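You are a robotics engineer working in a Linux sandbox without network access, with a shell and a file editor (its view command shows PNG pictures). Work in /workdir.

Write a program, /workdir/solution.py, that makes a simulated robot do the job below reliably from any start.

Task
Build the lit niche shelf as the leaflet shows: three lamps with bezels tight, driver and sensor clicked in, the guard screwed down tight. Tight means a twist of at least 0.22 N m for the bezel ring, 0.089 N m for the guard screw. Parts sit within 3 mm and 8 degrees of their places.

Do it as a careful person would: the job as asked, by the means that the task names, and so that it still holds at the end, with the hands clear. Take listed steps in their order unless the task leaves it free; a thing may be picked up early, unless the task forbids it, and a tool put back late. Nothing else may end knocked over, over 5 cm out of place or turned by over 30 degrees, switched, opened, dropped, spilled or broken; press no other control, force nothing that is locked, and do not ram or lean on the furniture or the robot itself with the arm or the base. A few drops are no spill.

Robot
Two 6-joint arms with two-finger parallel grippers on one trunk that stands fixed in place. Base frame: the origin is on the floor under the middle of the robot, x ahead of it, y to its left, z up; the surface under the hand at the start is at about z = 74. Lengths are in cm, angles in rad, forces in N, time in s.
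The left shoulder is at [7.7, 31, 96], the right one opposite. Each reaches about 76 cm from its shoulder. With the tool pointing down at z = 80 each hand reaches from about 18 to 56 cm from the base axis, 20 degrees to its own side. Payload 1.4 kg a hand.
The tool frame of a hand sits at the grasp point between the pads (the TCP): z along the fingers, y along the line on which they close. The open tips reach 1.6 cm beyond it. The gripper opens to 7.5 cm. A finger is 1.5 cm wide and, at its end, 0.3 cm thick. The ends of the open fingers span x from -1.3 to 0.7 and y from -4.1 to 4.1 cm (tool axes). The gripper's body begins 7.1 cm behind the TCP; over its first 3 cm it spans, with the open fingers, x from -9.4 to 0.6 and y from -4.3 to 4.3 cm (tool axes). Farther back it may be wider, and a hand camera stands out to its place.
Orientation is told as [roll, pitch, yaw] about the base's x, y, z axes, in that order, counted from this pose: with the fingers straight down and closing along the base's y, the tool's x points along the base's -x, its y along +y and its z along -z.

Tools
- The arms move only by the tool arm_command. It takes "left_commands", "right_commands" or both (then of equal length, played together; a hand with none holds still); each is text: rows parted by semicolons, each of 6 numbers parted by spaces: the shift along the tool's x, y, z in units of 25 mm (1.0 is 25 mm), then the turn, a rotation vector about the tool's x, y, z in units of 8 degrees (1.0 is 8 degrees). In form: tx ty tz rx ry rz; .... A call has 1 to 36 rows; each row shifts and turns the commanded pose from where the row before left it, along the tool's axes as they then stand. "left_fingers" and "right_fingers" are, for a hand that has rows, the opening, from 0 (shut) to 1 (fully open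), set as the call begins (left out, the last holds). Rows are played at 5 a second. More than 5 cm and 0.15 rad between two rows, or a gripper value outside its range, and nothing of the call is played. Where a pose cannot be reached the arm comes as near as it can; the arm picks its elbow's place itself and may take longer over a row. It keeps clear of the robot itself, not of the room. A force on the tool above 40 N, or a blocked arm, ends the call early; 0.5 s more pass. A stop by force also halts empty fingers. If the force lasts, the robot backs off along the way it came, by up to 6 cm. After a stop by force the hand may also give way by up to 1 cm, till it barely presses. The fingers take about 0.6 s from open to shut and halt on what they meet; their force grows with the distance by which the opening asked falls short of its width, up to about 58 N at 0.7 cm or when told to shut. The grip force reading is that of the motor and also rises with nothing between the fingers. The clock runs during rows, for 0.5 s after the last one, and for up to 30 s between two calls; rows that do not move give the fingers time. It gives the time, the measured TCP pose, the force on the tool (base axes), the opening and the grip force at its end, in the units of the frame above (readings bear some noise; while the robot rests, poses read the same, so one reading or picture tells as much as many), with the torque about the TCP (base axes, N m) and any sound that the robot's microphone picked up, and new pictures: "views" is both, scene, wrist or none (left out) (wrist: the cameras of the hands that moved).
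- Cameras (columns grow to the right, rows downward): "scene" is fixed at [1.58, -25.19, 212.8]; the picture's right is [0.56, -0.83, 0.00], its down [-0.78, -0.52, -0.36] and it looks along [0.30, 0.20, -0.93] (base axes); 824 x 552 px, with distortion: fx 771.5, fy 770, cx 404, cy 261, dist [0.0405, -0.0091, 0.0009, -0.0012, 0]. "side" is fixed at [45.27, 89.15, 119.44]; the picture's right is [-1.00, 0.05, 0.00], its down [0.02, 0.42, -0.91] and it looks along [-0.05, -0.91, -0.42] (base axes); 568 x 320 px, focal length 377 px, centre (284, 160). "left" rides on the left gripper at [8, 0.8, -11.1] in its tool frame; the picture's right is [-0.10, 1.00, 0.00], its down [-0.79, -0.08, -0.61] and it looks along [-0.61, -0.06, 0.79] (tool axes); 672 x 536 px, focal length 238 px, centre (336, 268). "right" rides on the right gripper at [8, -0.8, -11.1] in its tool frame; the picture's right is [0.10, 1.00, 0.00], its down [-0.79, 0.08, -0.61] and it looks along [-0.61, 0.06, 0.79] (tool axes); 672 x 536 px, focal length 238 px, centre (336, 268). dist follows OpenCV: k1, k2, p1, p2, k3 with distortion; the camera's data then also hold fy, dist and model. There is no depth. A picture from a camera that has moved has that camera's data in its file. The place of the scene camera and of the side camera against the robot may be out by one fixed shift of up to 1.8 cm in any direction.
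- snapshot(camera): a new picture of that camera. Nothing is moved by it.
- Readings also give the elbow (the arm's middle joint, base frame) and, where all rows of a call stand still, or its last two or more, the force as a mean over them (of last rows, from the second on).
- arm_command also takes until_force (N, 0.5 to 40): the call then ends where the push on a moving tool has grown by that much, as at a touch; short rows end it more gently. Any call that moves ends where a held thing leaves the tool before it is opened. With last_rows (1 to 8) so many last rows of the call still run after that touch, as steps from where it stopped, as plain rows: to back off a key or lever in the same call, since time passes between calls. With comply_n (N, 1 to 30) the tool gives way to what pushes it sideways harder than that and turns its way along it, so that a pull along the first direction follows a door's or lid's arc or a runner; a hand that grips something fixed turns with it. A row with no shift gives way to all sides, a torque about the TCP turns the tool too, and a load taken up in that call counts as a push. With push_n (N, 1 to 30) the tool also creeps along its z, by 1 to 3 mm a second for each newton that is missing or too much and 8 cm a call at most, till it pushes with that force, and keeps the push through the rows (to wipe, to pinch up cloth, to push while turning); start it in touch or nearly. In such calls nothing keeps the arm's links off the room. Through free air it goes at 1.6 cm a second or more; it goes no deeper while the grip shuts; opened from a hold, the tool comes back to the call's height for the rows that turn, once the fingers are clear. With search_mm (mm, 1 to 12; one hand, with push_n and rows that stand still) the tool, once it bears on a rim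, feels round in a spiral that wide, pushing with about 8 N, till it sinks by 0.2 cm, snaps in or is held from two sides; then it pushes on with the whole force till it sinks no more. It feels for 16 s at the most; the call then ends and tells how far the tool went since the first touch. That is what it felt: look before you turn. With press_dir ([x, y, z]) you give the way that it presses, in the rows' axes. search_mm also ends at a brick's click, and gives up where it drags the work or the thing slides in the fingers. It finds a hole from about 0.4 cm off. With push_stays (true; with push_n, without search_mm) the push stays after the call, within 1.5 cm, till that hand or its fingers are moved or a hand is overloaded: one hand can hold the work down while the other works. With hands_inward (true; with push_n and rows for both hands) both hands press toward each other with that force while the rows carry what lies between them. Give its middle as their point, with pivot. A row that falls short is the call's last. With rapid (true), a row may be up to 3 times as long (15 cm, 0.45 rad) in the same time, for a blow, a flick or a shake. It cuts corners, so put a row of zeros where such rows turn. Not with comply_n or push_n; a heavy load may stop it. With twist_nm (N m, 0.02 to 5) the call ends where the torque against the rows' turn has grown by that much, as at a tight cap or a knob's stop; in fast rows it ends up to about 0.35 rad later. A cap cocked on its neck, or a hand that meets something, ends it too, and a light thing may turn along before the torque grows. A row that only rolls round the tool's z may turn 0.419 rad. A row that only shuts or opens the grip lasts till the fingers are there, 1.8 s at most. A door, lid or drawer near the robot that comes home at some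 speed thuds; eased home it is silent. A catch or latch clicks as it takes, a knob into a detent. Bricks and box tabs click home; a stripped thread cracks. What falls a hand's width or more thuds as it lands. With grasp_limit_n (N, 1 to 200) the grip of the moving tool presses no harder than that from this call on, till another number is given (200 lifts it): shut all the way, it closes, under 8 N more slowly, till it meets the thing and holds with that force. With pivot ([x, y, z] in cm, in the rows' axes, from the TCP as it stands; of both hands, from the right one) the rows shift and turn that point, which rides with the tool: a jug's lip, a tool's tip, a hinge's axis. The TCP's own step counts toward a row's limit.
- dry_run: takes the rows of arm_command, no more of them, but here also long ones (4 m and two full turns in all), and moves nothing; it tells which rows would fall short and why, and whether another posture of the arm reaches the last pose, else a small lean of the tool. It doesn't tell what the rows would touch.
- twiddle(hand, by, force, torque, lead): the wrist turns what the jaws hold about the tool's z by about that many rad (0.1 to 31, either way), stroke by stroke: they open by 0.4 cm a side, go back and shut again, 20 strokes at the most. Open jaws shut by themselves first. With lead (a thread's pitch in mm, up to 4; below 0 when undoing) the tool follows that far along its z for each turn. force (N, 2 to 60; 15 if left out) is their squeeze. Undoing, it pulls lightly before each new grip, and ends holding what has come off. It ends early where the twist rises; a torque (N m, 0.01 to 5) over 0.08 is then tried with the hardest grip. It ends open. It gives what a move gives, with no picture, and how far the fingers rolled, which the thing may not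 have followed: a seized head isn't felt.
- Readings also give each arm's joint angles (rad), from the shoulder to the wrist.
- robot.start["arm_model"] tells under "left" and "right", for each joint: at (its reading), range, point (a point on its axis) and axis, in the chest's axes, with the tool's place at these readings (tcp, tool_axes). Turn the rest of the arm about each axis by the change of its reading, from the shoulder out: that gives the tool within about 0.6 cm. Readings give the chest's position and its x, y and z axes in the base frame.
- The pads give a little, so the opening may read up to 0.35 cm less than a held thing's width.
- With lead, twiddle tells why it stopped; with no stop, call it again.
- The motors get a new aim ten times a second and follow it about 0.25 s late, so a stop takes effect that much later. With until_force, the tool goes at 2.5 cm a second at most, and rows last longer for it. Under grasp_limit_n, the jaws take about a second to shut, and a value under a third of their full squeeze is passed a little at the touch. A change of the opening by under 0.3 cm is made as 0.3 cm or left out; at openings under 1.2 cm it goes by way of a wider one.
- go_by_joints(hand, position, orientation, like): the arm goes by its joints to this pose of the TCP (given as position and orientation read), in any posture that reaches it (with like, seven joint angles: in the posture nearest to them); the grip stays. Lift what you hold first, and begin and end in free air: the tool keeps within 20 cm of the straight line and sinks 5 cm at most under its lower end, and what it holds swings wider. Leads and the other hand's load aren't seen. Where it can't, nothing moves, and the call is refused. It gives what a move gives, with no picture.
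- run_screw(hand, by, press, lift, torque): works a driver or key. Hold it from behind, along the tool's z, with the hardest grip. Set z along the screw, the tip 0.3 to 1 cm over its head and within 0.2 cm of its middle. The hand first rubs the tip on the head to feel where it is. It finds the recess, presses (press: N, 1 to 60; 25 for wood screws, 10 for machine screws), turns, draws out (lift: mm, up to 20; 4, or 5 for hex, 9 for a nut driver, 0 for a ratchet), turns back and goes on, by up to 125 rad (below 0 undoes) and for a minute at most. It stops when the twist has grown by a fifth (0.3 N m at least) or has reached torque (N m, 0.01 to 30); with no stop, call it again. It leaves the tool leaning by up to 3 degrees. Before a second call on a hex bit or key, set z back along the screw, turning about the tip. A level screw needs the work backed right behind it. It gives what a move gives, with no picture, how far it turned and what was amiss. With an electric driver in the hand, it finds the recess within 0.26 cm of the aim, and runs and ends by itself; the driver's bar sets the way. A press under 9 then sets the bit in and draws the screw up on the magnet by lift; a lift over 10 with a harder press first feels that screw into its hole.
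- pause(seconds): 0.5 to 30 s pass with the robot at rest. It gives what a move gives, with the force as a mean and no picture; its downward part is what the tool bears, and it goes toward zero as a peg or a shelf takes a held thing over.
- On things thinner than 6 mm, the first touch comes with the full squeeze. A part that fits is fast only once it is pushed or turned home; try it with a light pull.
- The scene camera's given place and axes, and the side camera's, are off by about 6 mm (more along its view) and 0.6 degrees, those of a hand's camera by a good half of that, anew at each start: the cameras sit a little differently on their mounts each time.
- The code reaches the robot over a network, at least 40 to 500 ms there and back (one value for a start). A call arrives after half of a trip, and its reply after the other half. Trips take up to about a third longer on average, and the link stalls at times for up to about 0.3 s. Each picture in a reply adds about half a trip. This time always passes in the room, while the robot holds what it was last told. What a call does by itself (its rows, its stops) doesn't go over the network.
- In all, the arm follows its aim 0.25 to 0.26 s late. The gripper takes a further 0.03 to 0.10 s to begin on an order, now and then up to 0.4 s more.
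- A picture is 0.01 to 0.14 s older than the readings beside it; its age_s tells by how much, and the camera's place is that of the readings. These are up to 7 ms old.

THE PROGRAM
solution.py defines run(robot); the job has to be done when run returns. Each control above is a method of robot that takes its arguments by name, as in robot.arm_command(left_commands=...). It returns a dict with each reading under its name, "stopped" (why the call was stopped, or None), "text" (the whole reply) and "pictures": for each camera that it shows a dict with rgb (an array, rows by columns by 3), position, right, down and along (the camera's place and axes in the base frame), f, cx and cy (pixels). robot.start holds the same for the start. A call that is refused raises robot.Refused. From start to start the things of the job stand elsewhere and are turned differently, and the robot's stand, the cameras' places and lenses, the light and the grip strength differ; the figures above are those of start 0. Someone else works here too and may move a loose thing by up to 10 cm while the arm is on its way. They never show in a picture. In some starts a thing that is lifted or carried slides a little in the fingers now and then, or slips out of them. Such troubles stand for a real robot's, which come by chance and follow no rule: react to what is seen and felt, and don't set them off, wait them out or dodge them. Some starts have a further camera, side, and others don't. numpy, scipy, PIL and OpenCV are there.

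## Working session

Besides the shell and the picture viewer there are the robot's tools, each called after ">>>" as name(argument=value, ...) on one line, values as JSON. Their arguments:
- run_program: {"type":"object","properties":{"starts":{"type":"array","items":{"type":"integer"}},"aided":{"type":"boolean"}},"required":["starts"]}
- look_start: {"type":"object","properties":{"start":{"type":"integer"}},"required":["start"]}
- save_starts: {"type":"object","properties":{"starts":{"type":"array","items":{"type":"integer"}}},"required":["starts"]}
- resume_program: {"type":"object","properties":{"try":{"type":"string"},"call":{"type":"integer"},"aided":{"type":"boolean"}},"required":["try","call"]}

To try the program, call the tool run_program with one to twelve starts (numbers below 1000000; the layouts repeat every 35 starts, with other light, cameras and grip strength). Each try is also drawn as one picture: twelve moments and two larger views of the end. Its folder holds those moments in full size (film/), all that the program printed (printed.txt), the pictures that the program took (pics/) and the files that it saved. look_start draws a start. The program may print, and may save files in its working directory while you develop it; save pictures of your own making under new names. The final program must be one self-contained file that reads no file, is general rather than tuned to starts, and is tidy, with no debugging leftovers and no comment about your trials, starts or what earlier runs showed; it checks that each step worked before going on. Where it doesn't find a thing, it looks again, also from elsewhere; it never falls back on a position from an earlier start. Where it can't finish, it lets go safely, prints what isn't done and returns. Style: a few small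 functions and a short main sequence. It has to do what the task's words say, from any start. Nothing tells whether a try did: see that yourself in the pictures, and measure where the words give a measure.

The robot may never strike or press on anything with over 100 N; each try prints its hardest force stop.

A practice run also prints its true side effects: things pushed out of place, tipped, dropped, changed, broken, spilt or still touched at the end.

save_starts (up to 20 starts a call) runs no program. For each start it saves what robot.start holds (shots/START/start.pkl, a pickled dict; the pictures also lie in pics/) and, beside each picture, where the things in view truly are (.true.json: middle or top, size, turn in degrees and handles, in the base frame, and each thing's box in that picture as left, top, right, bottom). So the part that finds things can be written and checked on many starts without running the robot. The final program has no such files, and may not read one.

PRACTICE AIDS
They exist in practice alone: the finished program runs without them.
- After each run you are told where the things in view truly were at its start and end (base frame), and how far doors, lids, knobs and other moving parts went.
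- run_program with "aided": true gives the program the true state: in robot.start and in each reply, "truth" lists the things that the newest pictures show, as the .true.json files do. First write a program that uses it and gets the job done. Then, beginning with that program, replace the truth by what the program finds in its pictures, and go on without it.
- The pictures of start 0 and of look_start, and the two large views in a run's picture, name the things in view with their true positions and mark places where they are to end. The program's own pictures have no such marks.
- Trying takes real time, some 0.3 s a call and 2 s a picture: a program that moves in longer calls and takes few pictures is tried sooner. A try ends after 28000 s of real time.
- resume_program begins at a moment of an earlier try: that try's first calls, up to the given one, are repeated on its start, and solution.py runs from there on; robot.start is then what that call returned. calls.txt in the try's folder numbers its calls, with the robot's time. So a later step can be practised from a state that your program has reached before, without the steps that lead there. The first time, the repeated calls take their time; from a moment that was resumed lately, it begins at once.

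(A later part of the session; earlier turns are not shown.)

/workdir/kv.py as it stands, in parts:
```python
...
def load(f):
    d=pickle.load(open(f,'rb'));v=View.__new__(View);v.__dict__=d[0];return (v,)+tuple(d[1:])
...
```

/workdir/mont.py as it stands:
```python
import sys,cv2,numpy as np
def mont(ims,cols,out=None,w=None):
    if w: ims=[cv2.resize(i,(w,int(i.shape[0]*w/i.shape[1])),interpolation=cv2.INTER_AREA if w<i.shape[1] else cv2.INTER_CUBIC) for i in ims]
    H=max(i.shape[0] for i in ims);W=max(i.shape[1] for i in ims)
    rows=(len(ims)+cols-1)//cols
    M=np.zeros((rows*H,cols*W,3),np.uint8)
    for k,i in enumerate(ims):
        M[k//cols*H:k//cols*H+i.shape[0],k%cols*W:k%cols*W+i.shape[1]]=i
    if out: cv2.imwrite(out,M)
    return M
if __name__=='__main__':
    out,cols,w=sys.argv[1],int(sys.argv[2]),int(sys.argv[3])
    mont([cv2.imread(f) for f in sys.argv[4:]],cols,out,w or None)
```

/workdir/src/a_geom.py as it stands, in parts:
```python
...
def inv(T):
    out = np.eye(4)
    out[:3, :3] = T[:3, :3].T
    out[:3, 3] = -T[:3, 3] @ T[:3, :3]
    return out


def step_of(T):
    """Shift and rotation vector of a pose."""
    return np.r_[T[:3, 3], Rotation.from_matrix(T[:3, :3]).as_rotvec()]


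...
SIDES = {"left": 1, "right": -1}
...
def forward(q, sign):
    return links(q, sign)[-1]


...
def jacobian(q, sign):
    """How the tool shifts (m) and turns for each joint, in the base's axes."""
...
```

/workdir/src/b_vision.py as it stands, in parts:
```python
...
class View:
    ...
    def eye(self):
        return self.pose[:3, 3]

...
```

```bash
cd /workdir && cat src/c_models.py src/d_arm.py
```

```text
# ---------------------------------------------------------------- shapes of the gripper and the shelf

CAMERA = {"left": pose_of([8.04, 0.785, -11.13, -0.496, -0.548, 1.601]),
          "right": pose_of([8.04, -0.785, -11.13, -0.533, -0.484, 1.415])}
FINGER_INSIDE = np.array([[0.45, 0.02, 1.55], [-0.55, 0.02, 1.51], [-0.87, 0.02, 1.27], [-1.11, 0.02, 0.92],
                          [-1.61, 0.03, 0.33], [-2.13, 0.04, -0.24], [-2.9, 0.09, -1.08], [-3.66, 0.15, -1.89],
                          [-4.43, 0.2, -2.74]])
FINGER_OUTSIDE = np.array([[0.52, 0.3, 1.34], [0.52, 0.43, 0.69], [0.53, 0.55, 0.0], [0.55, 0.69, -0.81],
                           [0.55, 0.83, -1.39], [0.58, 1.04, -1.93], [0.59, 1.43, -2.86], [0.58, 1.93, -4.04],
                           [0.55, 2.24, -4.71], [0.47, 2.5, -5.41]])
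FINGER_ROOT = np.array([[0.5, 2.6, -7.0], [0.5, 0.3, -7.0], [-7.0, 0.3, -5.5]])


def on_finger(points, width, sign):
    return (np.asarray(points) + width / 2 * Y) * [1, sign, 1]


def hand_points(width):
    """Points on the fingers, the gripper's body and its camera."""
    sides = ((1.55, -0.55, 0.3), (1.0, -1.05, 0.4), (0.2, -1.7, 0.55), (-1.1, -2.9, 0.8), (-2.8, -4.4, 1.4), (-5.5, -7, 2.5))
    finger = [p for z, x, y in sides for p in ([0.53, y, z], [x, 0.25, z], [0.53, 0, z])]
    body = [[x, y, -7.1] for x in (-9.4, -4.4, 0.6) for y in (-4.3, 0, 4.3)]
    camera = [[x, y, z] for x, z in ((9.3, -11.8), (6.6, -10.2)) for y in (-2.2, 0, 2.2)]
    return np.vstack([on_finger(finger, width, 1), on_finger(finger, width, -1), body, camera])


def finger_edges(width):
    rows = []
    for sign in (-1, 1):
        for outline, across in ((FINGER_INSIDE, -Y), (FINGER_OUTSIDE, Y)):
            p = on_finger(outline, width, sign)
            rows += [line(a, b, sign * across, LIGHTER, 0.2) for a, b in zip(p, p[1:])]
        rows.append(line(*on_finger([[0.51, 0.05, 1.55], [0.51, 0.25, 1.55]], width, sign), X + Z, LIGHTER, 0.07))
    return np.vstack(rows)


LAMPS = [np.array([x, -4.2, 0]) for x in (-9.6, 0, 9.6)]
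KEY = np.array([0, 3.7, 0])
POCKET = np.array([-3.2, 4.8, 0])
SCREW_HOLES = [POCKET + 7.3 * s * X for s in (-1, 1)]
SENSOR_HOLE = np.array([10.8, 4.8, 0])
SHELF_TOP = TABLE + 2.8


def shelf_edges():
    rows = [arc(c, 2.635, LIGHTER) for c in LAMPS] + [arc(c + KEY, 0.315, LIGHTER, 8) for c in LAMPS]
    rows += [arc(c, 0.21, LIGHTER, 8) for c in SCREW_HOLES] + [arc(SENSOR_HOLE, 0.81, LIGHTER, 16)]
    rows += [rectangle(POCKET, 5.535, 1.84, LIGHTER), rectangle([0, 0, 0], 15, 8.5, BLUER - 0.7 * X, 1.0, 0.5)]
    for s in (-1, 1):
        h = 0.155 * s
        rows += [line([a, 1.5 + h, 0], [b, 1.5 + h, 0], s * Y, -BLUER) for a, b in ((-9.2, -0.5), (0.5, 9.1))]
        rows += [line([x + h, a, 0], [x + h, b, 0], s * X, -BLUER, 0.3) for x, a, b in
                 ((-9.6, 0.1, 1.2), (0, 0.1, 1.2), (0, 1.8, 2.8), (9.6, 0.1, 1.2), (10.8, 1.8, 3.7))]
    return np.vstack(rows)


SHELF_EDGES = shelf_edges()


# ---------------------------------------------------------------- shapes of the parts; each has its top at z = 0

def housing_edges(eye):
    tab = [line([0.6 * s, 3.0, -1], [0.6 * s, 4.1, -1], s * X, -PALER, 0.14) for s in (-1, 1)]
    tab.append(line([-0.45, 4.2, -1], [0.45, 4.2, -1], Y, -PALER, 0.14))
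    flange = arc([0, 0, -1], 2.9, -PALER, 48, PI / 2 + 0.25, 2.5 * PI - 0.25)
    return np.vstack([arc([0, 0, 0], 2.13, LIGHTER, 44), unhidden(np.vstack([flange] + tab), eye, move(), 0, 2.6)])


def module_edges(eye):
    marks = [rectangle([1.405 * s, 0, 0.01], 0.3, 0.11, LIGHTER, 0.12, 0.05) for s in (-1, 1)]
    return np.vstack([arc([0, 0, 0], 2.08, -PALER, 44), arc([0, 0, 0.03], 0.87, BLUER, 24)] + marks)


def diffuser_edges(eye):
    return arc([0, 0, 0], 2.41, -PALER, 64)


def bezel_edges(eye):
    facing = np.arctan2(eye[1], eye[0])
    return np.vstack([drum(eye, 2.85, 0, -2.3, LIGHTER, 60), arc([0, 0, 0], 2.05, -LIGHTER, 16, facing - 1, facing + 1)])


def sensor_edges(eye):
    return np.vstack([arc([0, 0, 0], 1.09, -PALER, 28), arc([0, 0, 0.03], 0.37, -PALER, 16)])


def driver_edges(eye):
    return np.vstack([rectangle([0, 0, 0], 5.5, 1.8, -PALER), rectangle([3.7, 0, 0], 0.8, 0.4, BLUER, 0.15, 0.08)])


def guard_edges(eye):
    rows = [block(eye, 5.85, 2.15, -1.3, -PALER)]
    rows[0] = rows[0][abs(rows[0][:, 1]) > 1.1]
    for s in (-1, 1):
        rows += [line([x + 0.12 * s, -1.1, 0], [x + 0.12 * s, 1.1, 0], s * X, LIGHTER, 0.7) for x in span(4, 0.8)]
        rows += [line([x - 0.05, 1.3 * s, 0], [x + 0.05, 1.3 * s, 0], s * Y, LIGHTER) for x in span(4, 0.8)]
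        tab = [line([6.1 * s, y, -1.15], [8.1 * s, y, -1.15], y / 0.95 * Y, -PALER, 0.3) for y in (-0.95, 0.95)]
        tab.append(line([8.2 * s, -0.8, -1.15], [8.2 * s, 0.8, -1.15], s * X, -PALER, 0.25))
        rows.append(unhidden(np.vstack(tab), eye, move(), (5.85, 2.15), 0.1))
    return np.vstack(rows)


# Colours as lightness and blueness over the table's wood, then how far each may be off.
BLACK, METAL, GREY = (-1.0, 0.33, 0.45, 0.17), (0.0, 0.31, 0.45, 0.12), (-0.25, 0.37, 0.25, 0.12)
WHITE, CREAM, YELLOW = (0.36, 0.3, 0.22, 0.12), (0.36, 0.15, 0.16, 0.07), (0.2, -0.85, 0.3, 0.6)
SENSOR_TOP = (0.3, 0.4, 0.35, 0.3)
TABLE_WOOD, SHADED, ORANGE = (-0.05, 0.0, 0.22, 0.12), (-0.4, 0.02, 0.6, 0.17), (-0.15, -0.22, 0.4, 0.14)


@dataclass(eq=False)
class Kind:
    """A kind of part. Seen from above it is a rectangle of half sides `half`, grown by `radius`."""
    name: str
    radius: float
    height: float
    looks: list             # colours, each with the distances from the rectangle between which it shows
    edges: object
    width: float            # between the pads
    depth: float            # how far the fingers reach down its sides
    seats: list = ()        # where its top belongs on the shelf
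    entry: float = 0.0      # how far it sinks after it has found its hole
    ways: int = 0           # in how many turns it fits; 0 for all
    half: tuple = (0, 0)
    handles: tuple = ((0, 0),)
    weight: float = 0.0

    def outline(self):
        a = np.arange(16) * PI / 8 + 0.01
        out = np.c_[np.cos(a), np.sin(a)]
        rim = np.c_[self.radius * out + np.sign(out) * self.half, 0 * a]
        return np.r_[rim, rim - self.height * Z]


def over(points, height):
    return [move(*point + height * Z) for point in points]


SHELF = Kind("shelf", 0.5, 2.8, [(ORANGE, 0, 0.3)], lambda eye: SHELF_EDGES, 4.68, 1.0,
             ways=1, half=(14.5, 8), handles=((0.1, 0.7),), weight=8.0)
HOUSING = Kind("lamp housing", 2.9, 2.6, [(BLACK, 0, 1.4), (METAL, 2.2, 2.6)], housing_edges, 4.88, 0.75,
               over(LAMPS, 1.2), 1.4, ways=1)
MODULE = Kind("light module", 2.1, 2.4, [(YELLOW, 0, 0.6), (WHITE, 1.2, 1.8)], module_edges, 4.1, 0.75,
              over(LAMPS, 2.1), 1.5, ways=2)
DIFFUSER = Kind("diffuser", 2.45, 1.2, [(CREAM, 0, 2.2)], diffuser_edges, 4.76, 0.8, over(LAMPS, 2.4), 0.9)
BEZEL = Kind("bezel ring", 2.85, 2.3, [(BLACK, 2.1, 2.7), (SHADED, 0, 1.0), (SHADED, 3.6, 4.0)], bezel_edges, 5.62, 1.2,
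             over(LAMPS, 2.7), 2.0)
SENSOR = Kind("touch sensor", 1.1, 2.2, [(SENSOR_TOP, 0, 0.9), (SHADED, 1.6, 2.1), (SHADED, 1.6, 2.1)], sensor_edges,
              2.05, 0.55, over([SENSOR_HOLE], 1.0), 1.2)
DRIVER = Kind("plug-in driver", 0.3, 3.2, [(WHITE, 0, 0.2)], driver_edges, 3.55, 0.8, over([POCKET], 1.0), 2.2,
              ways=1, half=(5.2, 1.5), handles=((2.0, 0), (0, 0)))
GUARD = Kind("driver guard", 0.3, 1.3, [(GREY, 0, 0.2)], guard_edges, 4.25, 0.95, over([POCKET], 1.3), 1.0,
             ways=2, half=(5.55, 1.85), handles=((0, 0), (3, 0), (-3, 0)))
SCREW = Kind("guard screw", 0.4, 1.31, [], None, 0.8, 0.5, over(SCREW_HOLES, 0.46), 1.0)
PARTS = [HOUSING, MODULE, DIFFUSER, BEZEL, SENSOR, DRIVER, GUARD, SCREW]


@dataclass(eq=False)
class Part:
    kind: Kind
    pose: np.ndarray


# ---------------------------------------------------------------- one arm

OPEN = 7.5
CLEAR = 81.3
STIFFNESS = np.array([80.0, 80.0, 80.0, 10.0, 10.0, 10.0])
BACKLASH = np.array([1.7, 0, 0, 0, 0, 0.5]) / 1000


class Arm:
    """An arm with soft joints. `q` are its joints as read, `aim` as commanded, `pose` is where the tool truly is."""

    def __init__(self, robot, side):
        self.robot, self.side, self.sign = robot, side, SIDES[side]
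        self.shoulder = np.array([6.0, 30 * self.sign])
        self.offset, self.mount = np.zeros(6), CAMERA[side]
        self.q, self.play, self.bias = None, np.zeros(6), np.zeros(6)
        self.load = None        # what it holds, as a part whose pose is in the tool's frame
        self.weight = 0.0
        self.parked = False
        self.read(robot.start)
        self.aim = self.q

    def read(self, reply):
        tool = move(*reply[self.side + "_position"])
        tool[:3, :3] = Rotation.from_euler("xyz", reply[self.side + "_orientation"]).as_matrix()
        q = inverse(tool @ DOWN, self.sign)
        if self.q is not None:
            self.play = np.clip(self.play + self.q - q, -BACKLASH, BACKLASH)
        self.q, self.reply = q, reply
        self.width, self.squeeze = reply[self.side + "_width"], reply[self.side + "_grasp_force"]

    def slack(self, q):
        """What the true joint angles have over the readings: zero errors and sag."""
        s, e, w, r = np.moveaxis(q[..., 1:5], -1, 0)
        reach = UPPER_ARM * np.sin(s) - FOREARM[0] * np.sin(-s - e) - FOREARM[2] * np.cos(s + e)
        return self.offset + np.stack([0 * s, 0.00026 * (reach - 33), 0 * s, 0.011 * np.sin(s + e + w),
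                                       0.0107 * np.cos(r), 0 * s], -1)

    @property
    def joints(self):
        return self.q + self.slack(self.q) + self.play

    @property
    def pose(self):
        return forward(self.joints, self.sign)

    def room(self, poses):
        """The angle that is left to the nearest joint limit; negative where a pose is out of reach."""
        true = inverse(poses, self.sign)
        q = true - self.slack(true)
        return np.minimum(np.minimum(q, true + [9, 9, 0, 9, 9, 9]) - LOW, HIGH - q).min(-1)

    def within_reach(self, T):
        """The pose, drawn toward the shoulder as far as is needed."""
        back = np.r_[self.shoulder - T[:2, 3], 0] / norm(self.shoulder - T[:2, 3])
        while inverse(T, self.sign)[2] < 0.45 and norm(self.shoulder - T[:2, 3]) > 20:
            T = move(*0.2 * back) @ T
        return T

    def aim_at(self, T, push=0.0):
        """The joint command that brings the tool to a pose, where it then pushes down with this many N."""
        true = inverse(move(*T[:3, 3]) @ pose_of(self.bias) @ move(*-T[:3, 3]) @ T, self.sign)
        true[2] = max(true[2], 0.245)
        bend = jacobian(true, self.sign)[2] * (self.weight - push) / STIFFNESS
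        return np.clip(true - self.slack(true) + bend, LOW + 0.005, HIGH - 0.005)

    def send(self, aims, width=None, rest=0, **options):
        """Command these joint angles one after the other."""
        rows = []
        for aim in aims:
            n = int(abs(aim - self.aim).max() / 0.25) + 1
            while True:
                poses = [forward(q, self.sign) for q in np.linspace(self.aim, aim, n + 1)]
                steps = np.array([step_of(inv(a) @ b) for a, b in zip(poses, poses[1:])])
                excess = max(norm(steps[:, :3]).max() / 4, norm(steps[:, 3:]).max() / 0.14)
                if excess <= 1:
                    break
                n = int(n * excess) + 1
            rows += list(steps)
            self.aim = aim
        self.run_rows(rows + [np.zeros(6)] * rest, width, **options)

    def run_rows(self, rows, width=None, **options):
        self.parked = False
        if width is not None:
            options[self.side + "_fingers"] = float(np.clip(width / OPEN, 0, 1))
        rows = [" ".join(f"{v:.6f}" for v in row / np.repeat([2.5, np.radians(8)], 3)) for row in rows]
        for first in range(0, len(rows), 36):
            self.read(self.robot.arm_command(**{self.side + "_commands": ";".join(rows[first:first + 36])}, **options))
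            trace("send", self)
            if self.reply["stopped"] or "out of reach" in self.reply["text"]:
                self.aim = self.q
                raise Trouble(f"the {self.side} arm was stopped")

    def straight(self, goal, step=2.0, **options):
        here = self.pose
        whole = step_of(inv(here) @ goal)
        n = int(max(norm(whole[:3]) / step, norm(whole[3:]) / 0.1)) + 1
        self.send([self.aim_at(between(here, goal, t)) for t in np.arange(1, n + 1) / n], **options)

    def aloft(self, T):
        """The pose, raised till the hand and its load clear all that stands on the table."""
        points = hand_points(self.width)
        if self.load:
            points = np.r_[points, carry(self.load.pose, self.load.kind.outline())]
        return self.within_reach(raised(T, max(0, CLEAR - carry(T, points)[:, 2].min())))

    def travel(self, goal, **options):
        """Go up, across and down."""
        here = self.pose
        whole = step_of(inv(here) @ goal)
        if norm(whole[3:]) < 0.1 and norm((goal - here)[:2, 3]) < 2.5 and goal[2, 3] > here[2, 3] - 1:
            return self.straight(goal, **options)
        ends = [inverse(self.aloft(T), self.sign) for T in (here, goal)]
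        path = [self.aloft(forward(q, self.sign)) for q in np.linspace(*ends, int(abs(ends[1] - ends[0]).max() / 0.11) + 2)]
        path = [path[0]] * int(path[0][2, 3] > here[2, 3] + 1) + path + [path[-1]] * int(path[-1][2, 3] > goal[2, 3] + 1)
        self.bias = self.bias / 2
        self.send([self.aim_at(T) for T in path + [goal]], **options)

    def lower(self, goal, height=1.0, **options):
        """Come down on a pose from above, always in the same way; gives the tool's miss."""
        heights = np.r_[height, np.linspace(height, 0, round(height / 0.55) + 1)]
        self.send([self.aim_at(raised(goal, z)) for z in heights], **options)
        pose = self.pose
        return np.r_[(pose - goal)[:3, 3], goal[:3, :3] @ step_of(inv(goal) @ pose)[3:]]

    def rehearse(self, goal, within=0.05, tries=3):
        """Come down in free air, to learn by how much the tool misses."""
        for k in range(tries):
            miss = self.lower(goal)
            trace("rehearse", miss * [10, 10, 10, 57, 57, 57])
            good = norm(miss[:3] * [1, 1, 0.5]) < within
            self.bias = self.bias - np.clip(miss, -1, 1) * np.repeat([0.9, 0.6], 3) / (1 + 0.6 * k + good)
            if good:
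                break

    def press(self, force, at=None, rest=1, **options):
        self.send([self.aim_at(self.pose if at is None else at, force)], rest=rest, **options)

    def grip(self, width, rest=2, **options):
        self.send([], width=width, rest=rest, **options)

    def park(self):
        """Go out of the scene camera's way. The move by joints also makes the commanded pose known."""
        if not self.parked:
            goal = hand_at([22, 50 * self.sign, 92], 0.8 * self.sign)
            if self.pose[2, 3] < 90:
                self.travel(raised(goal, -1))
            angles = Rotation.from_matrix((goal @ DOWN)[:3, :3]).as_euler("xyz")
            self.read(self.robot.go_by_joints(hand=self.side, position=goal[:3, 3].tolist(), orientation=angles.tolist()))
            self.aim, self.bias, self.parked = inverse(goal, self.sign), np.zeros(6), True

    def viewpoint(self, point, swing=0.0, height=6.0):
        """A pose from which the hand's camera sees this point well."""
        way = point[:2] - self.shoulder
        tilt = np.clip((norm(way) - 45) / 38, 0, 0.6)
        return self.within_reach(hand_at(point + height * Z, np.arctan2(way[1], way[0]) + swing, tilt))

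    def look(self):
        view = View(self.robot.snapshot(camera=self.side)["pictures"][self.side], self.pose @ self.mount)
        for sign in (-1, 1):
            for part in (np.r_[FINGER_INSIDE[:6], FINGER_OUTSIDE[:5]],
                         np.r_[FINGER_INSIDE[4:], FINGER_OUTSIDE[4:], FINGER_ROOT]):
                view.hide(carry(self.pose, on_finger(part, self.width, sign)))
        view.hide(carry(self.pose, [[x, y, -6.2] for x in (0.3, -40) for y in (-7, 7)] + [[6, y, -14] for y in (-7, 7)]))
        return view

    def outline(self):
        """Sets of points whose hulls cover the arm."""
        frames, cube = links(self.joints, self.sign), shifted(move(), *[(-4.5, 4.5)] * 3)[:, :3, 3]
        limbs = [np.r_[frames[a][:3, 3] + cube, frames[b][:3, 3] + cube] for a, b in ((0, 2), (2, 3), (3, 5))]
        return limbs + [carry(self.pose, [[x, y, z] for x, z in ((1, 2), (-10, -6), (11, -10), (0, -18)) for y in (-5.5, 5.5)])]

    def calibrate_camera(self, picture):
        """Find how the camera sits on the hand, from the outline of the fingers."""
        view, edges = View(picture, CAMERA[self.side]), finger_edges(self.width)
        poses = shifted(move(), span(0.9, 0.1), span(0.9, 0.1), span(0.6, 0.3))
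        start = poses[np.argmax(edge_scores(view, edges[::2], poses))]
        fit = Fit([view], lambda eye: edges, move(), [0.3] * 3 + [0.005] * 3, (5, 3, 2, 2, 2), start)
        trace("camera", self.side, fit.share, step_of(fit.pose))
        if fit.share > 0.75:
            self.mount = inv(fit.pose) @ CAMERA[self.side]
        return fit.share > 0.75
```

```bash
cd /workdir && cat src/e_scene.py src/f_rig.py
```

```text
# ---------------------------------------------------------------- the table as the scene camera shows it

CELL = 0.25
GRID = np.stack(np.meshgrid(np.arange(8, 86, CELL), np.arange(-68, 68, CELL), indexing="ij"), -1)
TRAY, TRAY_TOP = (12.85, 14.65), TABLE + 0.9


def level(z, points=GRID):
    return np.concatenate([points, np.full(points.shape[:-1] + (1,), z)], -1)


def cells(points):
    """Column and row of the grid for these points."""
    return (points[..., 1::-1] - GRID[0, 0, ::-1]) / CELL


def disc(radius):
    return cv2.getStructuringElement(cv2.MORPH_ELLIPSE, (2 * round(radius / CELL) + 1,) * 2)


def tone(rgb, wood):
    """Lightness, blueness and greenness over those of the table's wood."""
    r, g, b = np.moveaxis(np.log((rgb + 8) / (wood + 8)), -1, 0)
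    return np.stack([g, b - r, g - (r + b) / 2], -1).astype(np.float32)


def likeness(tones, colour):
    return np.exp(-(((tones[..., :2] - colour[:2]) / colour[2:]) ** 2).sum(-1)).astype(np.float32)


def peaks(scores, apart, least, most):
    """Row and column of the highest places that lie this many cells apart, best first."""
    scores, found = scores.copy(), []
    while len(found) < most and scores.max() > least:
        found.append(np.unravel_index(np.argmax(scores), scores.shape))
        cv2.circle(scores, (int(found[-1][1]), int(found[-1][0])), int(apart), 0, -1)
    return found


def on_level(view, point, z):
    """Where the line of sight through this point meets a height."""
    return view.eye + (point - view.eye) * (z - view.eye[2]) / (point[2] - view.eye[2])


class Scene:
    """One picture of the scene camera, laid flat over the table."""
    LEVEL = 76.6

    def __init__(self, picture, arms, shift=np.zeros(3)):
        self.view = view = View(picture)
        view.pose[:3, 3] += shift
        for arm in arms:
            for points in arm.outline():
                view.hide(points)
        pixels = view.project(level(self.LEVEL))
        rgb, self.free = sample(view.image, pixels), sample(view.free, pixels) > 0.9
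        warm = self.free & (gap(move(52), (17, 55), GRID) == 0) & (abs(rgb[..., 2] / (rgb[..., 0] + 1) - 0.68) < 0.14)
        self.wood = np.median(rgb[warm & (rgb[..., 1] > np.percentile(rgb[warm, 1], 25))], 0)
        self.tones = tone(rgb, self.wood)

    def clutter(self):
        """Where something other than wood stands."""
        odd = ((self.tones[..., 1] > 0.2) | (self.tones[..., 0] < -0.7)) & self.free
        return cv2.morphologyEx(odd.astype(np.uint8), cv2.MORPH_OPEN, disc(0.75))

    def specks(self):
        """How much each cell looks like a small bit of metal that lies alone on wood."""
        around = [(cv2.medianBlur(np.clip(100 * self.tones[..., k] + 128, 0, 255).astype(np.uint8), 13) - 128.0) / 100
                  for k in (0, 1)]
        lighter, bluer = self.tones[..., 0] - around[0], self.tones[..., 1] - np.maximum(around[1], -0.03)
        metal = cv2.GaussianBlur(np.maximum(bluer, 0) + 0.25 * abs(lighter) * (bluer > 0.02), (0, 0), 1.2)
        ring = cv2.circle(np.zeros((19, 19)), (9, 9), 6, 1, 2)
        bare = cv2.erode((self.free & (self.clutter() == 0) & (around[0] > -0.65)).astype(np.uint8), disc(1.0))
        return (metal - 3 * cv2.filter2D(metal, -1, ring / ring.sum())) * bare

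    def spots(self, kind, most, where=True):
        """Poses where the colours are those of this kind of thing, with their scores, best first."""
        if kind is SCREW:
            scores = 6 * self.specks() * where
            return [(scores[at], move(*GRID[at], self.LEVEL)) for at in peaks(scores, 1.0 / CELL, 0.2, most)]
        size = max(kind.half) + kind.radius + 2
        local = np.stack(np.meshgrid(span(size, CELL), span(size, CELL), indexing="ij"), -1)
        yaws = np.arange(0, PI, 0.08) if any(kind.half) else [0.0]
        maps = [(likeness(self.tones, colour) * self.free, inner, outer) for colour, inner, outer in kind.looks]
        scores = np.ones((len(yaws),) + self.free.shape, np.float32)
        for score, yaw in zip(scores, yaws):
            distance = gap(turn(yaw * Z), kind.half, local)
            for like, inner, outer in maps:
                zone = ((distance >= inner) & (distance <= outer)).astype(np.float32)
                seen = cv2.filter2D(self.free.astype(np.float32), -1, zone / zone.sum())
                score *= np.maximum(cv2.filter2D(like, -1, zone / zone.sum()), 0) / np.maximum(seen, 0.7)
        best = scores.max(0) ** (1 / len(maps)) * where
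        return [(best[at], move(*GRID[at], self.LEVEL) @ turn(yaws[np.argmax(scores[:, at[0], at[1]])] * Z))
                for at in peaks(best, (1.5 * kind.radius + 1.2 * max(kind.half)) / CELL, 0.15, most)]

    def search(self, edges, poses, blur, spread):
        """The best fit of a flat model near the best of these poses."""
        scores = np.concatenate([edge_scores(self.view, edges, some, blur) for some in np.array_split(poses, 20)])
        best = poses[np.argmax(scores)]
        return Fit([self.view], lambda eye: edges, best, [spread, spread, 0.01, 1e-4, 1e-4, 0.03], (3, 2, 2))

    def shelf(self):
        for _, T in self.spots(SHELF, 1):
            T[2, 3] = SHELF_TOP
            poses = [shifted(T @ turn((a + b) * Z), span(1.5, 0.3), span(1.5, 0.3)) for a in (0, PI) for b in span(0.08, 0.04)]
            fit = self.search(SHELF_EDGES[::2], np.concatenate(poses), 1.5, 1.0)
            trace("scene shelf", fit.share)
            if fit.share > 0.5:
                return fit.pose
        raise Trouble("the shelf is not in sight")

    def table_edge(self):
        """A pose on the table's near edge, with x pointing over the table."""
        poses = np.concatenate([shifted(move(25, 0, TABLE) @ turn(a * Z), span(14, 0.4), [0]) for a in span(0.12, 0.015)])
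        strips = [np.c_[np.full(56, x), span(55, 2)[:56], np.zeros(56)] for x in (-2, -0.6, 0.6, 2)]
        pixels = self.view.project(np.array([carry_all(poses, strip) for strip in strips]))
        wooden = likeness(tone(sample(self.view.image, pixels), self.wood), TABLE_WOOD)
        rise = (wooden[2:].mean(0) - wooden[:2].mean(0)) * (sample(self.view.free, pixels).min(0) > 0.9)
        return poses[np.argmax(rise.sum(1))]

    def trays(self, edge):
        """The two trays, found by the step or the thin shadow along their edges."""
        lightness = tone(sample(self.view.image, self.view.project(level(TRAY_TOP))), self.wood)[..., 0]
        places = {sign: gap(edge @ move(TRAY[1] + 7, 32 * sign), (4, 14), GRID) == 0 for sign in (-1, 1)}
        found = {}
        for yaw in span(0.14, 0.0175):
            spin = cv2.getRotationMatrix2D(cells(np.array([45.0, 0])).tolist(), np.degrees(yaw), 1)
            turned, score = cv2.warpAffine(lightness, spin, lightness.shape[::-1]), 0
            n, m = round(TRAY[1] / CELL), round(TRAY[0] / CELL)
            for axis, along, off in ((0, (2 * m, 1), n), (1, (1, 2 * n), m)):
                for way in (-1, 1):
                    inside, outside = np.roll(turned, 2 * way, axis), np.roll(turned, -2 * way, axis)
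                    line_like = np.clip(np.minimum(inside, outside) - turned, -0.02, 0.06)
                    step_like = np.clip(outside - inside, -0.02, 0.1)
                    score = score + np.roll(cv2.blur(line_like + 0.3 * step_like, along), -way * off, axis)
            score = cv2.warpAffine(score, cv2.invertAffineTransform(spin), score.shape[::-1])
            for sign, place in places.items():
                at = np.unravel_index(np.argmax(score + place), score.shape)
                pose = move(*GRID[at], TRAY_TOP) @ turn(-yaw * Z)
                found[sign] = max(found.get(sign, (-1, None)), (score[at], pose), key=lambda each: each[0])
        trace("trays", [s for s, _ in found.values()])
        return [pose for _, pose in found.values()]


# ---------------------------------------------------------------- both arms and what is known of the table

class Rig:
    """The arms, the shelf and the parts. A Kalman filter over the joints' zero errors and the shelf's place
    ties the arms and the cameras together."""

    def __init__(self, robot):
        self.robot = robot
        self.arms = [Arm(robot, side) for side in SIDES]
        self.state = np.zeros(15)
        self.doubt = np.diag(np.radians([0.7, 0.7, 0.8, 2, 2, 3] * 2 + [0, 0, 0]) ** 2)
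        self.scene_shift = np.zeros(3)
        self.fitted = []        # parts on the shelf, with their poses in its frame
        self.loose = []         # what the scene camera takes for parts, the likeliest first
        self.edge = self.trays = self.clutter = None

    @property
    def shelf(self):
        return move(*self.state[12:14], SHELF_TOP) @ turn(self.state[14] * Z)

    def put_shelf(self, T, shift, angle):
        self.state[12:] = *T[:2, 3], yaw_of(T)
        self.doubt[12:], self.doubt[:, 12:] = 0, 0
        self.doubt[12:, 12:] = np.diag([shift, shift, angle]) ** 2

    def set_state(self, state):
        self.state = state
        self.arms[0].offset, self.arms[1].offset = state[:6], state[6:12]

    def learn(self, arm, seen):
        """Take in that this arm's camera sees the shelf at the pose `seen`."""
        relative, before = inv(arm.pose) @ seen, self.state
        noise = np.diag([0.08, 0.08, 0.08, 0.004, 0.004, 0.002]) ** 2
        self.doubt += np.diag([0.0015] * 12 + [0.1, 0.1, 0.005]) ** 2

        def miss(state):
            self.set_state(state)
            return step_of(relative @ inv(self.shelf) @ arm.pose)

        state = before
        for _ in range(2):
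            r = miss(state)
            H = np.array([(r - miss(state + 1e-5 * e)) / 1e-5 for e in np.eye(15)]).T
            gain = self.doubt @ H.T @ np.linalg.inv(H @ self.doubt @ H.T + noise)
            state = before + gain @ (r + H @ (state - before))
        self.doubt = self.doubt - gain @ H @ self.doubt
        trace("learn", arm.side, miss(before) * [10, 10, 10, 57, 57, 57], miss(state) * [10, 10, 10, 57, 57, 57])
        self.set_state(state)

    def shelf_edges(self, eye):
        """The edges of the shelf and of the parts on it, as far as they are in sight."""
        edges = SHELF_EDGES
        for part in self.fitted:
            if part.kind is not SCREW:
                edges = unhidden(edges, eye, part.pose, part.kind.half, part.kind.radius + 0.15)
                edges = np.r_[edges, placed(part.pose, part.kind.edges(carry(inv(part.pose), eye)))]
        return edges

    def find_shelf(self, view, reach, angle):
        """The shelf as this picture shows it, searched within this many cm and rad of where it was."""
        step = max(0.12, reach / 14)
        poses = np.concatenate([shifted(self.shelf @ turn(a * Z), span(reach, step), span(reach, step))
                                for a in span(angle, 0.03)])
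        scores = edge_scores(view, self.shelf_edges(carry(inv(self.shelf), view.eye))[::3], poses, 1.5 + reach / 3)
        spread = [reach] * 3 + [0.005 + angle / 2] * 3
        fits = [Fit([view], self.shelf_edges, self.shelf, spread, (8, 6, 4, 3, 2, 2) if reach > 1.5 else (4, 3, 2), poses[k])
                for k in np.argsort(-scores)[:1 + 5 * (reach > 1.5)]]
        return max(fits, key=lambda fit: fit.score)

    def sight_shelf(self, arm):
        """Look at the shelf with this arm's camera and learn from it; gives the picture."""
        view = arm.look()
        if arm.load:
            view.hide(carry(arm.pose @ arm.load.pose, arm.load.kind.outline()), 4)
        for reach, angle in ((1.2, 0.03), (3, 0.12)):
            fit = self.find_shelf(view, reach, angle)
            trace("shelf", reach, fit.count, round(fit.share, 2))
            if fit.share > 0.6 and fit.count > 60:
                self.learn(arm, fit.pose)
                view.pose = arm.pose @ arm.mount
                return view
        raise Trouble("the shelf is not where it was")

    def nearest(self, point):
        return min(self.arms, key=lambda arm: norm(point[:2] - arm.shoulder))

    def use(self, arm):
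        """Have the other arm stand aside."""
        for other in self.arms:
            if other is not arm:
                other.park()
        return arm

    def scene(self):
        self.use(None)
        return Scene(self.robot.snapshot(camera="scene")["pictures"]["scene"], self.arms, self.scene_shift)

    def calibrate(self):
        """Find the shelf and the table, and learn the arms' and the cameras' errors."""
        for arm in self.arms:
            arm.calibrate_camera(self.robot.start["pictures"][arm.side])
        scene = self.scene()
        seen = scene.shelf()
        self.put_shelf(seen, 1.5, 0.015)
        for arm in self.arms:
            for swing in (0.0, -0.7, 0.7):
                self.use(arm).travel(arm.viewpoint(self.shelf[:3, 3], swing * arm.sign, 8))
                self.sight_shelf(arm)
        self.scene_shift = (self.shelf - seen)[:3, 3]
        self.edge = move(*self.scene_shift) @ scene.table_edge()
        self.trays = [move(*self.scene_shift) @ T for T in scene.trays(scene.table_edge())]

    def wanted(self, kind):
        return len(kind.seats) - sum(part.kind is kind for part in self.fitted)

    def surface(self, point):
        """The height of what lies under a point: shelf, tray or table."""
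        if gap(self.shelf, SHELF.half, point) == 0:
            return SHELF_TOP
        return TRAY_TOP if any(gap(T, TRAY[::-1], point) == 0 for T in self.trays) else TABLE

    def survey(self):
        """See with the scene camera where the loose parts may be."""
        scene = self.scene()
        where = carry(inv(self.edge), level(TABLE))[..., 0] > 0.5
        for part in self.fitted:
            where &= gap(self.shelf @ part.pose, part.kind.half, GRID) > part.kind.radius + 0.5
        self.loose, self.clutter = [], scene.clutter() * where * (gap(self.shelf, SHELF.half, GRID) > 2.5)
        for kind in filter(self.wanted, PARTS):
            for score, T in scene.spots(kind, self.wanted(kind) + (6 if kind is SCREW else 2), where):
                height = 0.5 if kind is SCREW else kind.height
                T[:3, 3] = on_level(scene.view, T[:3, 3], self.surface(T[:3, 3]) + height)
                self.loose.append(Part(kind, T))
                self.loose[-1].score = score
        for part in self.likely():
            self.clutter *= gap(part.pose, part.kind.half, GRID) > part.kind.radius + 2
        return scene

    def likely(self):
        return [part for kind in PARTS for part in [p for p in self.loose if p.kind is kind][:self.wanted(kind)]]
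```

```bash
cd /workdir && cat t19.py data.py debug.py dev.py b.sh o.sh x11.py truth.py; cat build.py
```

```text
from data import *
out={}
for d in sorted(glob.glob('runs/030*')):
    s=int(d.split('start')[1]);T=tape0(d);st=dict(T[0][2]);st['pictures']={c:pic(p) for c,p in st['pictures'].items()}
    class R: start=st
    rig=Rig(R)
    for a in rig.arms: a.calibrate_camera(st['pictures'][a.side])
    k=pickle.load(open(d+'/k001_scene.pkl','rb'));rig.set_state(k[5]);ts=things(s)
    sh=true_pose([t for t in ts if t['name']=='niche shelf'][0]);D=rig.shelf@inv(sh);C=move(*sh[:3,3])
    objs=[(inv(C)@true_pose(t),KINDS[t['name']]) for t in ts if t['name'] in KINDS and t['tilt']<2]
    for n,(name,a,r) in enumerate(T):
        if name in('arm_command','go_by_joints'):
            for arm in rig.arms: arm.read(r)
        if name=='snapshot' and a['camera']!='scene':
            arm=rig.arms[a['camera']=='right']
            class RR:
                @staticmethod
                def snapshot(camera): return {'pictures':{camera:pic(r['pictures'][camera])}}
            arm.robot=RR;v=arm.look();c=arm.pose[:3,3]*[1,1,0]+[0,0,76];G=move(*c)
            near=[(inv(G)@C@P,K) for P,K in objs if norm((C@P)[:3,3]-c)<22]
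            def model(eye): return np.vstack([placed(P,K.edges(carry(inv(P),eye))) for P,K in near]+[placed(inv(G)@sh,SHELF_EDGES)[norm(carry(sh,SHELF_EDGES[:,:3])-c)<25]])
            g=D@G;E=model(carry(inv(g),v.eye))
            if len(E)<60: continue
            ps=shifted(g,span(2,.2),span(2,.2),span(1,.5));f=Fit([v],model,g,[2,2,2,.05,.05,.05],(8,6,4,3,2,2),ps[np.argmax(edge_scores(v,E[::2],ps,2))])
            true=G@inv(f.pose)@arm.pose;cov=np.linalg.inv(f.sure+np.eye(6)*1e-3)
            if f.share>.6 and np.sqrt(np.diag(cov)[3:]).max()<.004: out.setdefault((s,arm.side),[]).append((arm.q,arm.play,true))
pickle.dump(out,open('kin.pkl','wb'))
np.set_printoptions(precision=1)
for key in [(20,'left'),(7,'left'),(13,'right')]:
    for q,play,true in out[key]:
        R_=forward(q,SIDES[key[1]]);print(key,q.round(1),'dpos mm',((true-R_)[:3,3]*10).round(),'rot tool',np.degrees(step_of(inv(R_)@true)[3:]),'true q-q',np.degrees(inverse(true,SIDES[key[1]])-q))
from dev import *
KINDS={k.name:k for k in PARTS}
def tape0(d):
    f=open(d+'/tape.pkl','rb');out=[]
    try:
        while 1: out.append(pickle.load(f))
    except EOFError: return out
def pic(p): return dict(p,rgb=cv2.imdecode(p['rgb'],1))
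def read_pose(r,side):
    M=move(*r[side+'_position']);M[:3,:3]=Rotation.from_euler('xyz',r[side+'_orientation']).as_matrix();return M@DOWN
def true_pose(t):
    k=KINDS.get(t['name']);T=move(*t['centre'][:2],t['foot_top_z'][1])@turn(np.radians(t['yaw'])*Z)
    return T@move(y=-.65) if k is HOUSING else T
def unview(d):
    v=View.__new__(View);v.__dict__=dict(d)
    v.image=cv2.GaussianBlur(v.rgb.astype(np.float32),(0,0),.6);return v


# ---- development only
import os, pickle, time, traceback
np.set_printoptions(precision=2, suppress=True, linewidth=200)
_out = open('out.txt', 'w'); _n = [0]; _calls = [0]; QUIET = set(); REPLAY = None
def say(*a): print(f'{_calls[0]:4d}', *a, file=_out, flush=True)
def keep(name, obj):
    _n[0] += 1
    pickle.dump(obj, open(f'k{_n[0]:03d}_{name}.pkl', 'wb'))
def trace(what, *a):
    if what == 'send':
        r = a[0].reply
        extra = [l for l in r['text'].split('\n') if not l.startswith(('left_', 'right_', 'chest', 'time_s')) and 'joints allow' not in l]
        if extra: say('   !', r['time_s'], a[0].side, extra)
    elif what in QUIET: pass
    else: say('  ', what, *a)
class Tape:
    def __init__(self, robot):
        self.robot, self.file, self.old = robot, open('tape.pkl', 'wb'), []
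        self.Refused = getattr(robot, 'Refused', Exception)
        if REPLAY:
            f = open(REPLAY[0] + '/tape.pkl', 'rb')
            try:
                while len(self.old) <= REPLAY[1]: self.old.append(pickle.load(f))
            except EOFError: pass
        self.start = self.serve('start', {})
    def serve(self, name, args):
        if self.old:
            was, old_args, reply = self.old.pop(0)
            assert was == name, (was, name, _calls[0])
            pickle.dump((was, old_args, reply), self.file); self.file.flush()
            for cam, p in reply.get('pictures', {}).items():
                p['rgb'] = cv2.imdecode(p['rgb'], 1)
            return reply
        reply = self.robot.start if name == 'start' else getattr(self.robot, name)(**args)
        light = dict(reply, pictures={c: dict(p, rgb=cv2.imencode('.png', p['rgb'], [cv2.IMWRITE_PNG_COMPRESSION, 1])[1]) for c, p in reply.get('pictures', {}).items()})
        pickle.dump((name, args, light), self.file); self.file.flush()
        return reply
    def __getattr__(self, name):
        def call(**args):
            reply = self.serve(name, args); _calls[0] += 1
            return reply
        return call
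# offline helpers: exec the sources
import glob,pickle,sys,json
for _f in sorted(glob.glob('/workdir/src/[a-x]_*.py')): exec(compile(open(_f).read(),_f,'exec'))
from mont import mont
from truth import things,start
np.set_printoptions(precision=3,suppress=True,linewidth=190)
def overlay(view,E,T,agrees=None,s=3,pad=12,size=None):
    u=view.project(carry(T,E[:,:3]));H,W=view.rgb.shape[:2]
    x0,y0=np.clip(u.min(0)-pad,0,[W-20,H-20]).astype(int);x1,y1=np.clip(u.max(0)+pad,[x0+20,y0+20],[W,H]).astype(int)
    if size: s=size/max(x1-x0,y1-y0)
    im=cv2.resize(view.rgb[y0:y1,x0:x1,::-1],None,fx=s,fy=s,interpolation=cv2.INTER_CUBIC)
    for i,v in enumerate(u):
        c=(0,255,0) if agrees is None or agrees[i] else (0,0,255)
        if abs(v).max()<3000: cv2.circle(im,tuple(np.round(((v-[x0,y0]+.5)*s-.5)*16).astype(int)),14,c,-1,cv2.LINE_AA,4)
    return im
def label(im,t):
    im=np.ascontiguousarray(im);cv2.putText(im,t,(2,12),0,.42,(0,0,0),3);cv2.putText(im,t,(2,12),0,.42,(0,255,255),1);return im

LOG=[]
def trace(*a): LOG.append(a)
class Fake:
    def __init__(self,s): self.start=start(s)
#!/bin/bash
cd /workdir && python3 build.py "$1" $2 $3
#!/bin/bash
# o.sh [from call] [run prefix]: print newest out.txt
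d=$(ls -d /workdir/runs/${2:-}* | tail -1); echo $d; awk -v n=${1:-45} '($1+0>=n)||!($1~/^[0-9]+$/)' $d/out.txt | cut -c1-260
def run(robot):
    QUIET.update(['rehearse'])
    rig=Rig(robot);rig.calibrate();say('state',np.degrees(rig.state[:12]),rig.state[12:],rig.scene_shift)
    scene=rig.survey();keep('scene',(scene.view.__dict__,[(p.kind.name,p.pose,p.score) for p in rig.loose],rig.edge,rig.trays,rig.shelf,rig.state))
    parts=[p for p in rig.likely() if p.kind is not SCREW]
    big=[p for p in parts]
    parts+=[p for p in rig.loose if p.kind is SCREW and p.pose[1,3]<0 and all(gap(b.pose,b.kind.half,p.pose[:3,3])>b.kind.radius+1 for b in big)][:4]
    for p in sorted(parts,key=lambda p:p.pose[1,3]):
        c=p.pose[:3,3];arm=rig.use(rig.nearest(c))
        try:
            arm.travel(arm.viewpoint(c,0,4.5 if p.kind is SCREW else 6))
            v=arm.look();keep('view',({k:x for k,x in v.__dict__.items() if k!='image'},p.kind.name,p.pose,_calls[0],arm.side,arm.pose))
            say(p.kind.name,c,round(float(p.score),2),arm.reply['time_s'])
        except Trouble as e: say('trouble',e)
    rig.use(None)
import json,glob,pickle
def things(s):
    out={}
    for f in sorted(glob.glob(f'shots/{s}/pics/*.true.json')):
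        for t in json.load(open(f))['things']:
            out[(t['name'],tuple(t.get('centre',t.get('top'))))]=t
    return list(out.values())
def start(s): return pickle.load(open(f'shots/{s}/start.pkl','rb'))
# build.py MAIN [run_folder call]: development build, optionally replaying a tape up to a call
import glob,sys
src=''.join(open(f).read() for f in sorted(glob.glob('/workdir/src/[a-x]_*.py')))
tail="""

_run = run
def run(robot):
    try: _run(Tape(robot))
    except Exception:
        say(traceback.format_exc()); print('EXC')
"""
if len(sys.argv)>2: tail+=f"REPLAY = ({glob.glob('/workdir/runs/'+sys.argv[2]+'*')[0]!r}, {int(sys.argv[3])})\n"
open('/workdir/solution.py','w').write(src+open('/workdir/debug.py').read()+'\n\n'+open(sys.argv[1]).read()+tail)
compile(open('/workdir/solution.py').read(),'s','exec')
```

```bash
cd /workdir && cat > t20.py <<'E'
from dev import *
K=pickle.load(open('kin.pkl','rb'))
np.set_printoptions(precision=1)
for key,rows in K.items():
    sg=SIDES[key[1]]
    A=[];b=[];Ap=[];bp=[]
    for q,play,true in rows:
        R=forward(q+play,sg);J=jacobian(q,sg)
        rot=R[:3,:3]@step_of(inv(R)@true)[3:];dp=(true-R)[:3,3]
        A.append(J[3:][:,[0,3,4,5]]);b.append(rot);Ap.append(J[:3]*100);bp.append(dp)
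    A=np.vstack(A);b=np.concatenate(b);Ap=np.vstack(Ap);bp=np.concatenate(bp)
    a=np.linalg.lstsq(A,b,rcond=None)[0];r=np.degrees(b-A@a).reshape(-1,3)
    p=np.linalg.solve(Ap.T@Ap/.1**2+np.eye(6)/.05**2,Ap.T@bp/.1**2);rp=(bp-Ap@p).reshape(-1,3)*10
    print(key,len(rows),'rot',np.degrees(a),'rms',np.round(r.std(0),2).tolist(),'| pos',np.degrees(p),'rms mm',np.sqrt((rp**2).mean(0)),'raw',np.sqrt((bp.reshape(-1,3)**2).mean(0))*10)
E
python3 t20.py
```

```text
(11, 'left') 12 rot [-0.8  0.5 -1.2  1.2] rms [0.12, 0.14, 0.28] | pos [-0.2  0.7 -1.2  1.2 -0.1  1.8] rms mm [1.1 0.6 0.7] raw [1.9 1.2 1.4]
(11, 'right') 12 rot [-0.6 -2.1  2.   1.9] rms [0.52, 0.24, 0.49] | pos [ 1.5  0.2 -0.6  0.8  4.1  2.4] rms mm [1.1 2.3 1.1] raw [2.9 2.9 1.3]
(13, 'left') 10 rot [ 7.7 -0.8  2.1  6.8] rms [0.38, 0.24, 0.13] | pos [ 0.3  0.1 -0.  -0.1  0.8  0.2] rms mm [1.1 0.8 0.6] raw [1.  1.1 0.8]
(13, 'right') 12 rot [-1.1 -4.1  1.8 -4.2] rms [0.22, 0.32, 0.09] | pos [ 1.9 -1.2  1.6 -2.2  1.6 -3.7] rms mm [2.  3.6 1.1] raw [1.5 7.2 1.1]
(15, 'left') 10 rot [-0.4  0.7 -0.2 -1.4] rms [0.42, 0.19, 0.14] | pos [-0.5  0.7 -0.9  0.9 -0.9  0.5] rms mm [0.9 0.8 1.4] raw [0.9 2.  2.6]
(15, 'right') 11 rot [-1.9  2.9 -0.  -1.4] rms [0.25, 0.65, 0.09] | pos [-2.3  2.2 -3.6  3.8 -5.6  1.7] rms mm [3.4 1.9 2.9] raw [4.  5.7 4.4]
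(2, 'left') 11 rot [ 0.1  1.9  2.  -4.7] rms [0.25, 0.29, 0.13] | pos [-0.8  0.5 -0.5  0.9 -1.8 -1.4] rms mm [1.8 2.8 1.1] raw [2.1 3.6 1.6]
(2, 'right') 8 rot [-7.7  3.6  0.2 -6.7] rms [0.44, 0.28, 0.1] | pos [-1.5  1.4 -1.6  2.2 -1.4  1.3] rms mm [1.5 3.7 1.3] raw [1.5 7.9 3.1]
(20, 'left') 6 rot [ 3.5  8.2 -0.   5.4] rms [0.19, 0.27, 0.12] | pos [ -6.6   3.9  -5.7   7.1 -13.4   3.1] rms mm [3.3 5.7 3.9] raw [ 4.3 17.   5.3]
(20, 'right') 9 rot [-1.3 -0.4 -0.4  1.4] rms [0.28, 0.23, 0.11] | pos [ 0.4  0.7 -0.9  1.1  1.2  2.1] rms mm [0.9 0.8 0.8] raw [2.5 1.  1.8]
(22, 'left') 12 rot [-0.1 -0.   0.2 -0.3] rms [0.37, 0.2, 0.17] | pos [-0.   0.4 -0.7  0.6 -0.1  0.2] rms mm [0.5 0.4 0.9] raw [0.9 0.4 1. ]
(22, 'right') 11 rot [-0.4  1.8 -0.8 -1.9] rms [0.13, 0.26, 0.24] | pos [-0.9  1.3 -2.   2.2 -2.2 -1. ] rms mm [1.3 1.5 0.9] raw [2.  4.3 2.9]
(24, 'left') 11 rot [ 1.2  0.4  2.5 -1.2] rms [0.16, 0.16, 0.07] | pos [ 0.7  0.4 -0.7  0.8  1.  -1.3] rms mm [0.9 0.6 0.8] raw [1.  2.5 1.3]
(24, 'right') 11 rot [ 0.3 -0.3  2.4  4.1] rms [0.25, 0.35, 0.16] | pos [ 0.6  0.4 -0.6  0.7  2.1  4.5] rms mm [0.7 0.7 1.3] raw [2.5 1.7 2. ]
(3, 'left') 11 rot [-1.4  1.1 -1.9  2.1] rms [0.35, 0.17, 0.14] | pos [-0.9  0.7 -0.9  1.3 -0.8  3.7] rms mm [1.3 2.1 1. ] raw [1.1 4.  1.7]
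(3, 'right') 10 rot [-4.4 -3.4  0.5 -2. ] rms [0.37, 0.3, 0.21] | pos [ 1.3  0.1 -0.  -0.2  2.   1.3] rms mm [1.5 3.7 0.4] raw [2.3 5.  0.7]
(31, 'left') 9 rot [-1.1 -0.8  0.9 -1.5] rms [0.35, 0.11, 0.2] | pos [ 0.3  0.2 -0.3  0.3  0.6 -0.3] rms mm [0.5 1.  0.4] raw [1.  1.1 0.5]
(31, 'right') 12 rot [-0.5 -0.9 -0.6  0.9] rms [0.35, 0.33, 0.3] | pos [-0.   0.6 -0.8  0.9  0.2  1.6] rms mm [0.7 0.6 0.7] raw [1.5 0.9 1.3]
(5, 'left') 12 rot [-0.1  3.5  1.3  1.8] rms [0.27, 0.26, 0.11] | pos [-0.7  2.2 -3.2  3.6 -0.5  5.9] rms mm [2.5 3.2 1.3] raw [5.  5.6 6.4]
(5, 'right') 10 rot [-0.1  0.6 -1.8 -2.8] rms [0.17, 0.26, 0.26] | pos [-1.1  0.5 -0.9  1.  -2.8 -2.5] rms mm [0.5 0.9 0.6] raw [1.1 3.3 1.4]
(7, 'left') 12 rot [-0.9 -3.7  0.1 -3.1] rms [0.27, 0.75, 0.17] | pos [-0.  -1.6  2.  -2.  -0.8 -5.2] rms mm [3.7 3.6 5. ] raw [2.7 4.5 6.7]
(7, 'right') 9 rot [-1.3  0.5  3.  -1.9] rms [0.43, 0.26, 0.26] | pos [ 0.3  0.5 -0.5  0.5  1.2  0.3] rms mm [0.7 0.8 1.7] raw [0.8 1.3 2.7]
(8, 'left') 10 rot [1.  0.4 0.2 2.2] rms [0.29, 0.14, 0.16] | pos [ 0.   0.7 -1.   1.   0.6  1.7] rms mm [0.6 0.7 0.9] raw [1.4 1.5 1.8]
(8, 'right') 12 rot [-0.8  3.5  0.9  3.6] rms [0.27, 0.26, 0.17] | pos [-2.4  2.  -2.9  3.5 -4.3  5.8] rms mm [2.2 3.2 1.4] raw [3.3 7.  3.3]
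```

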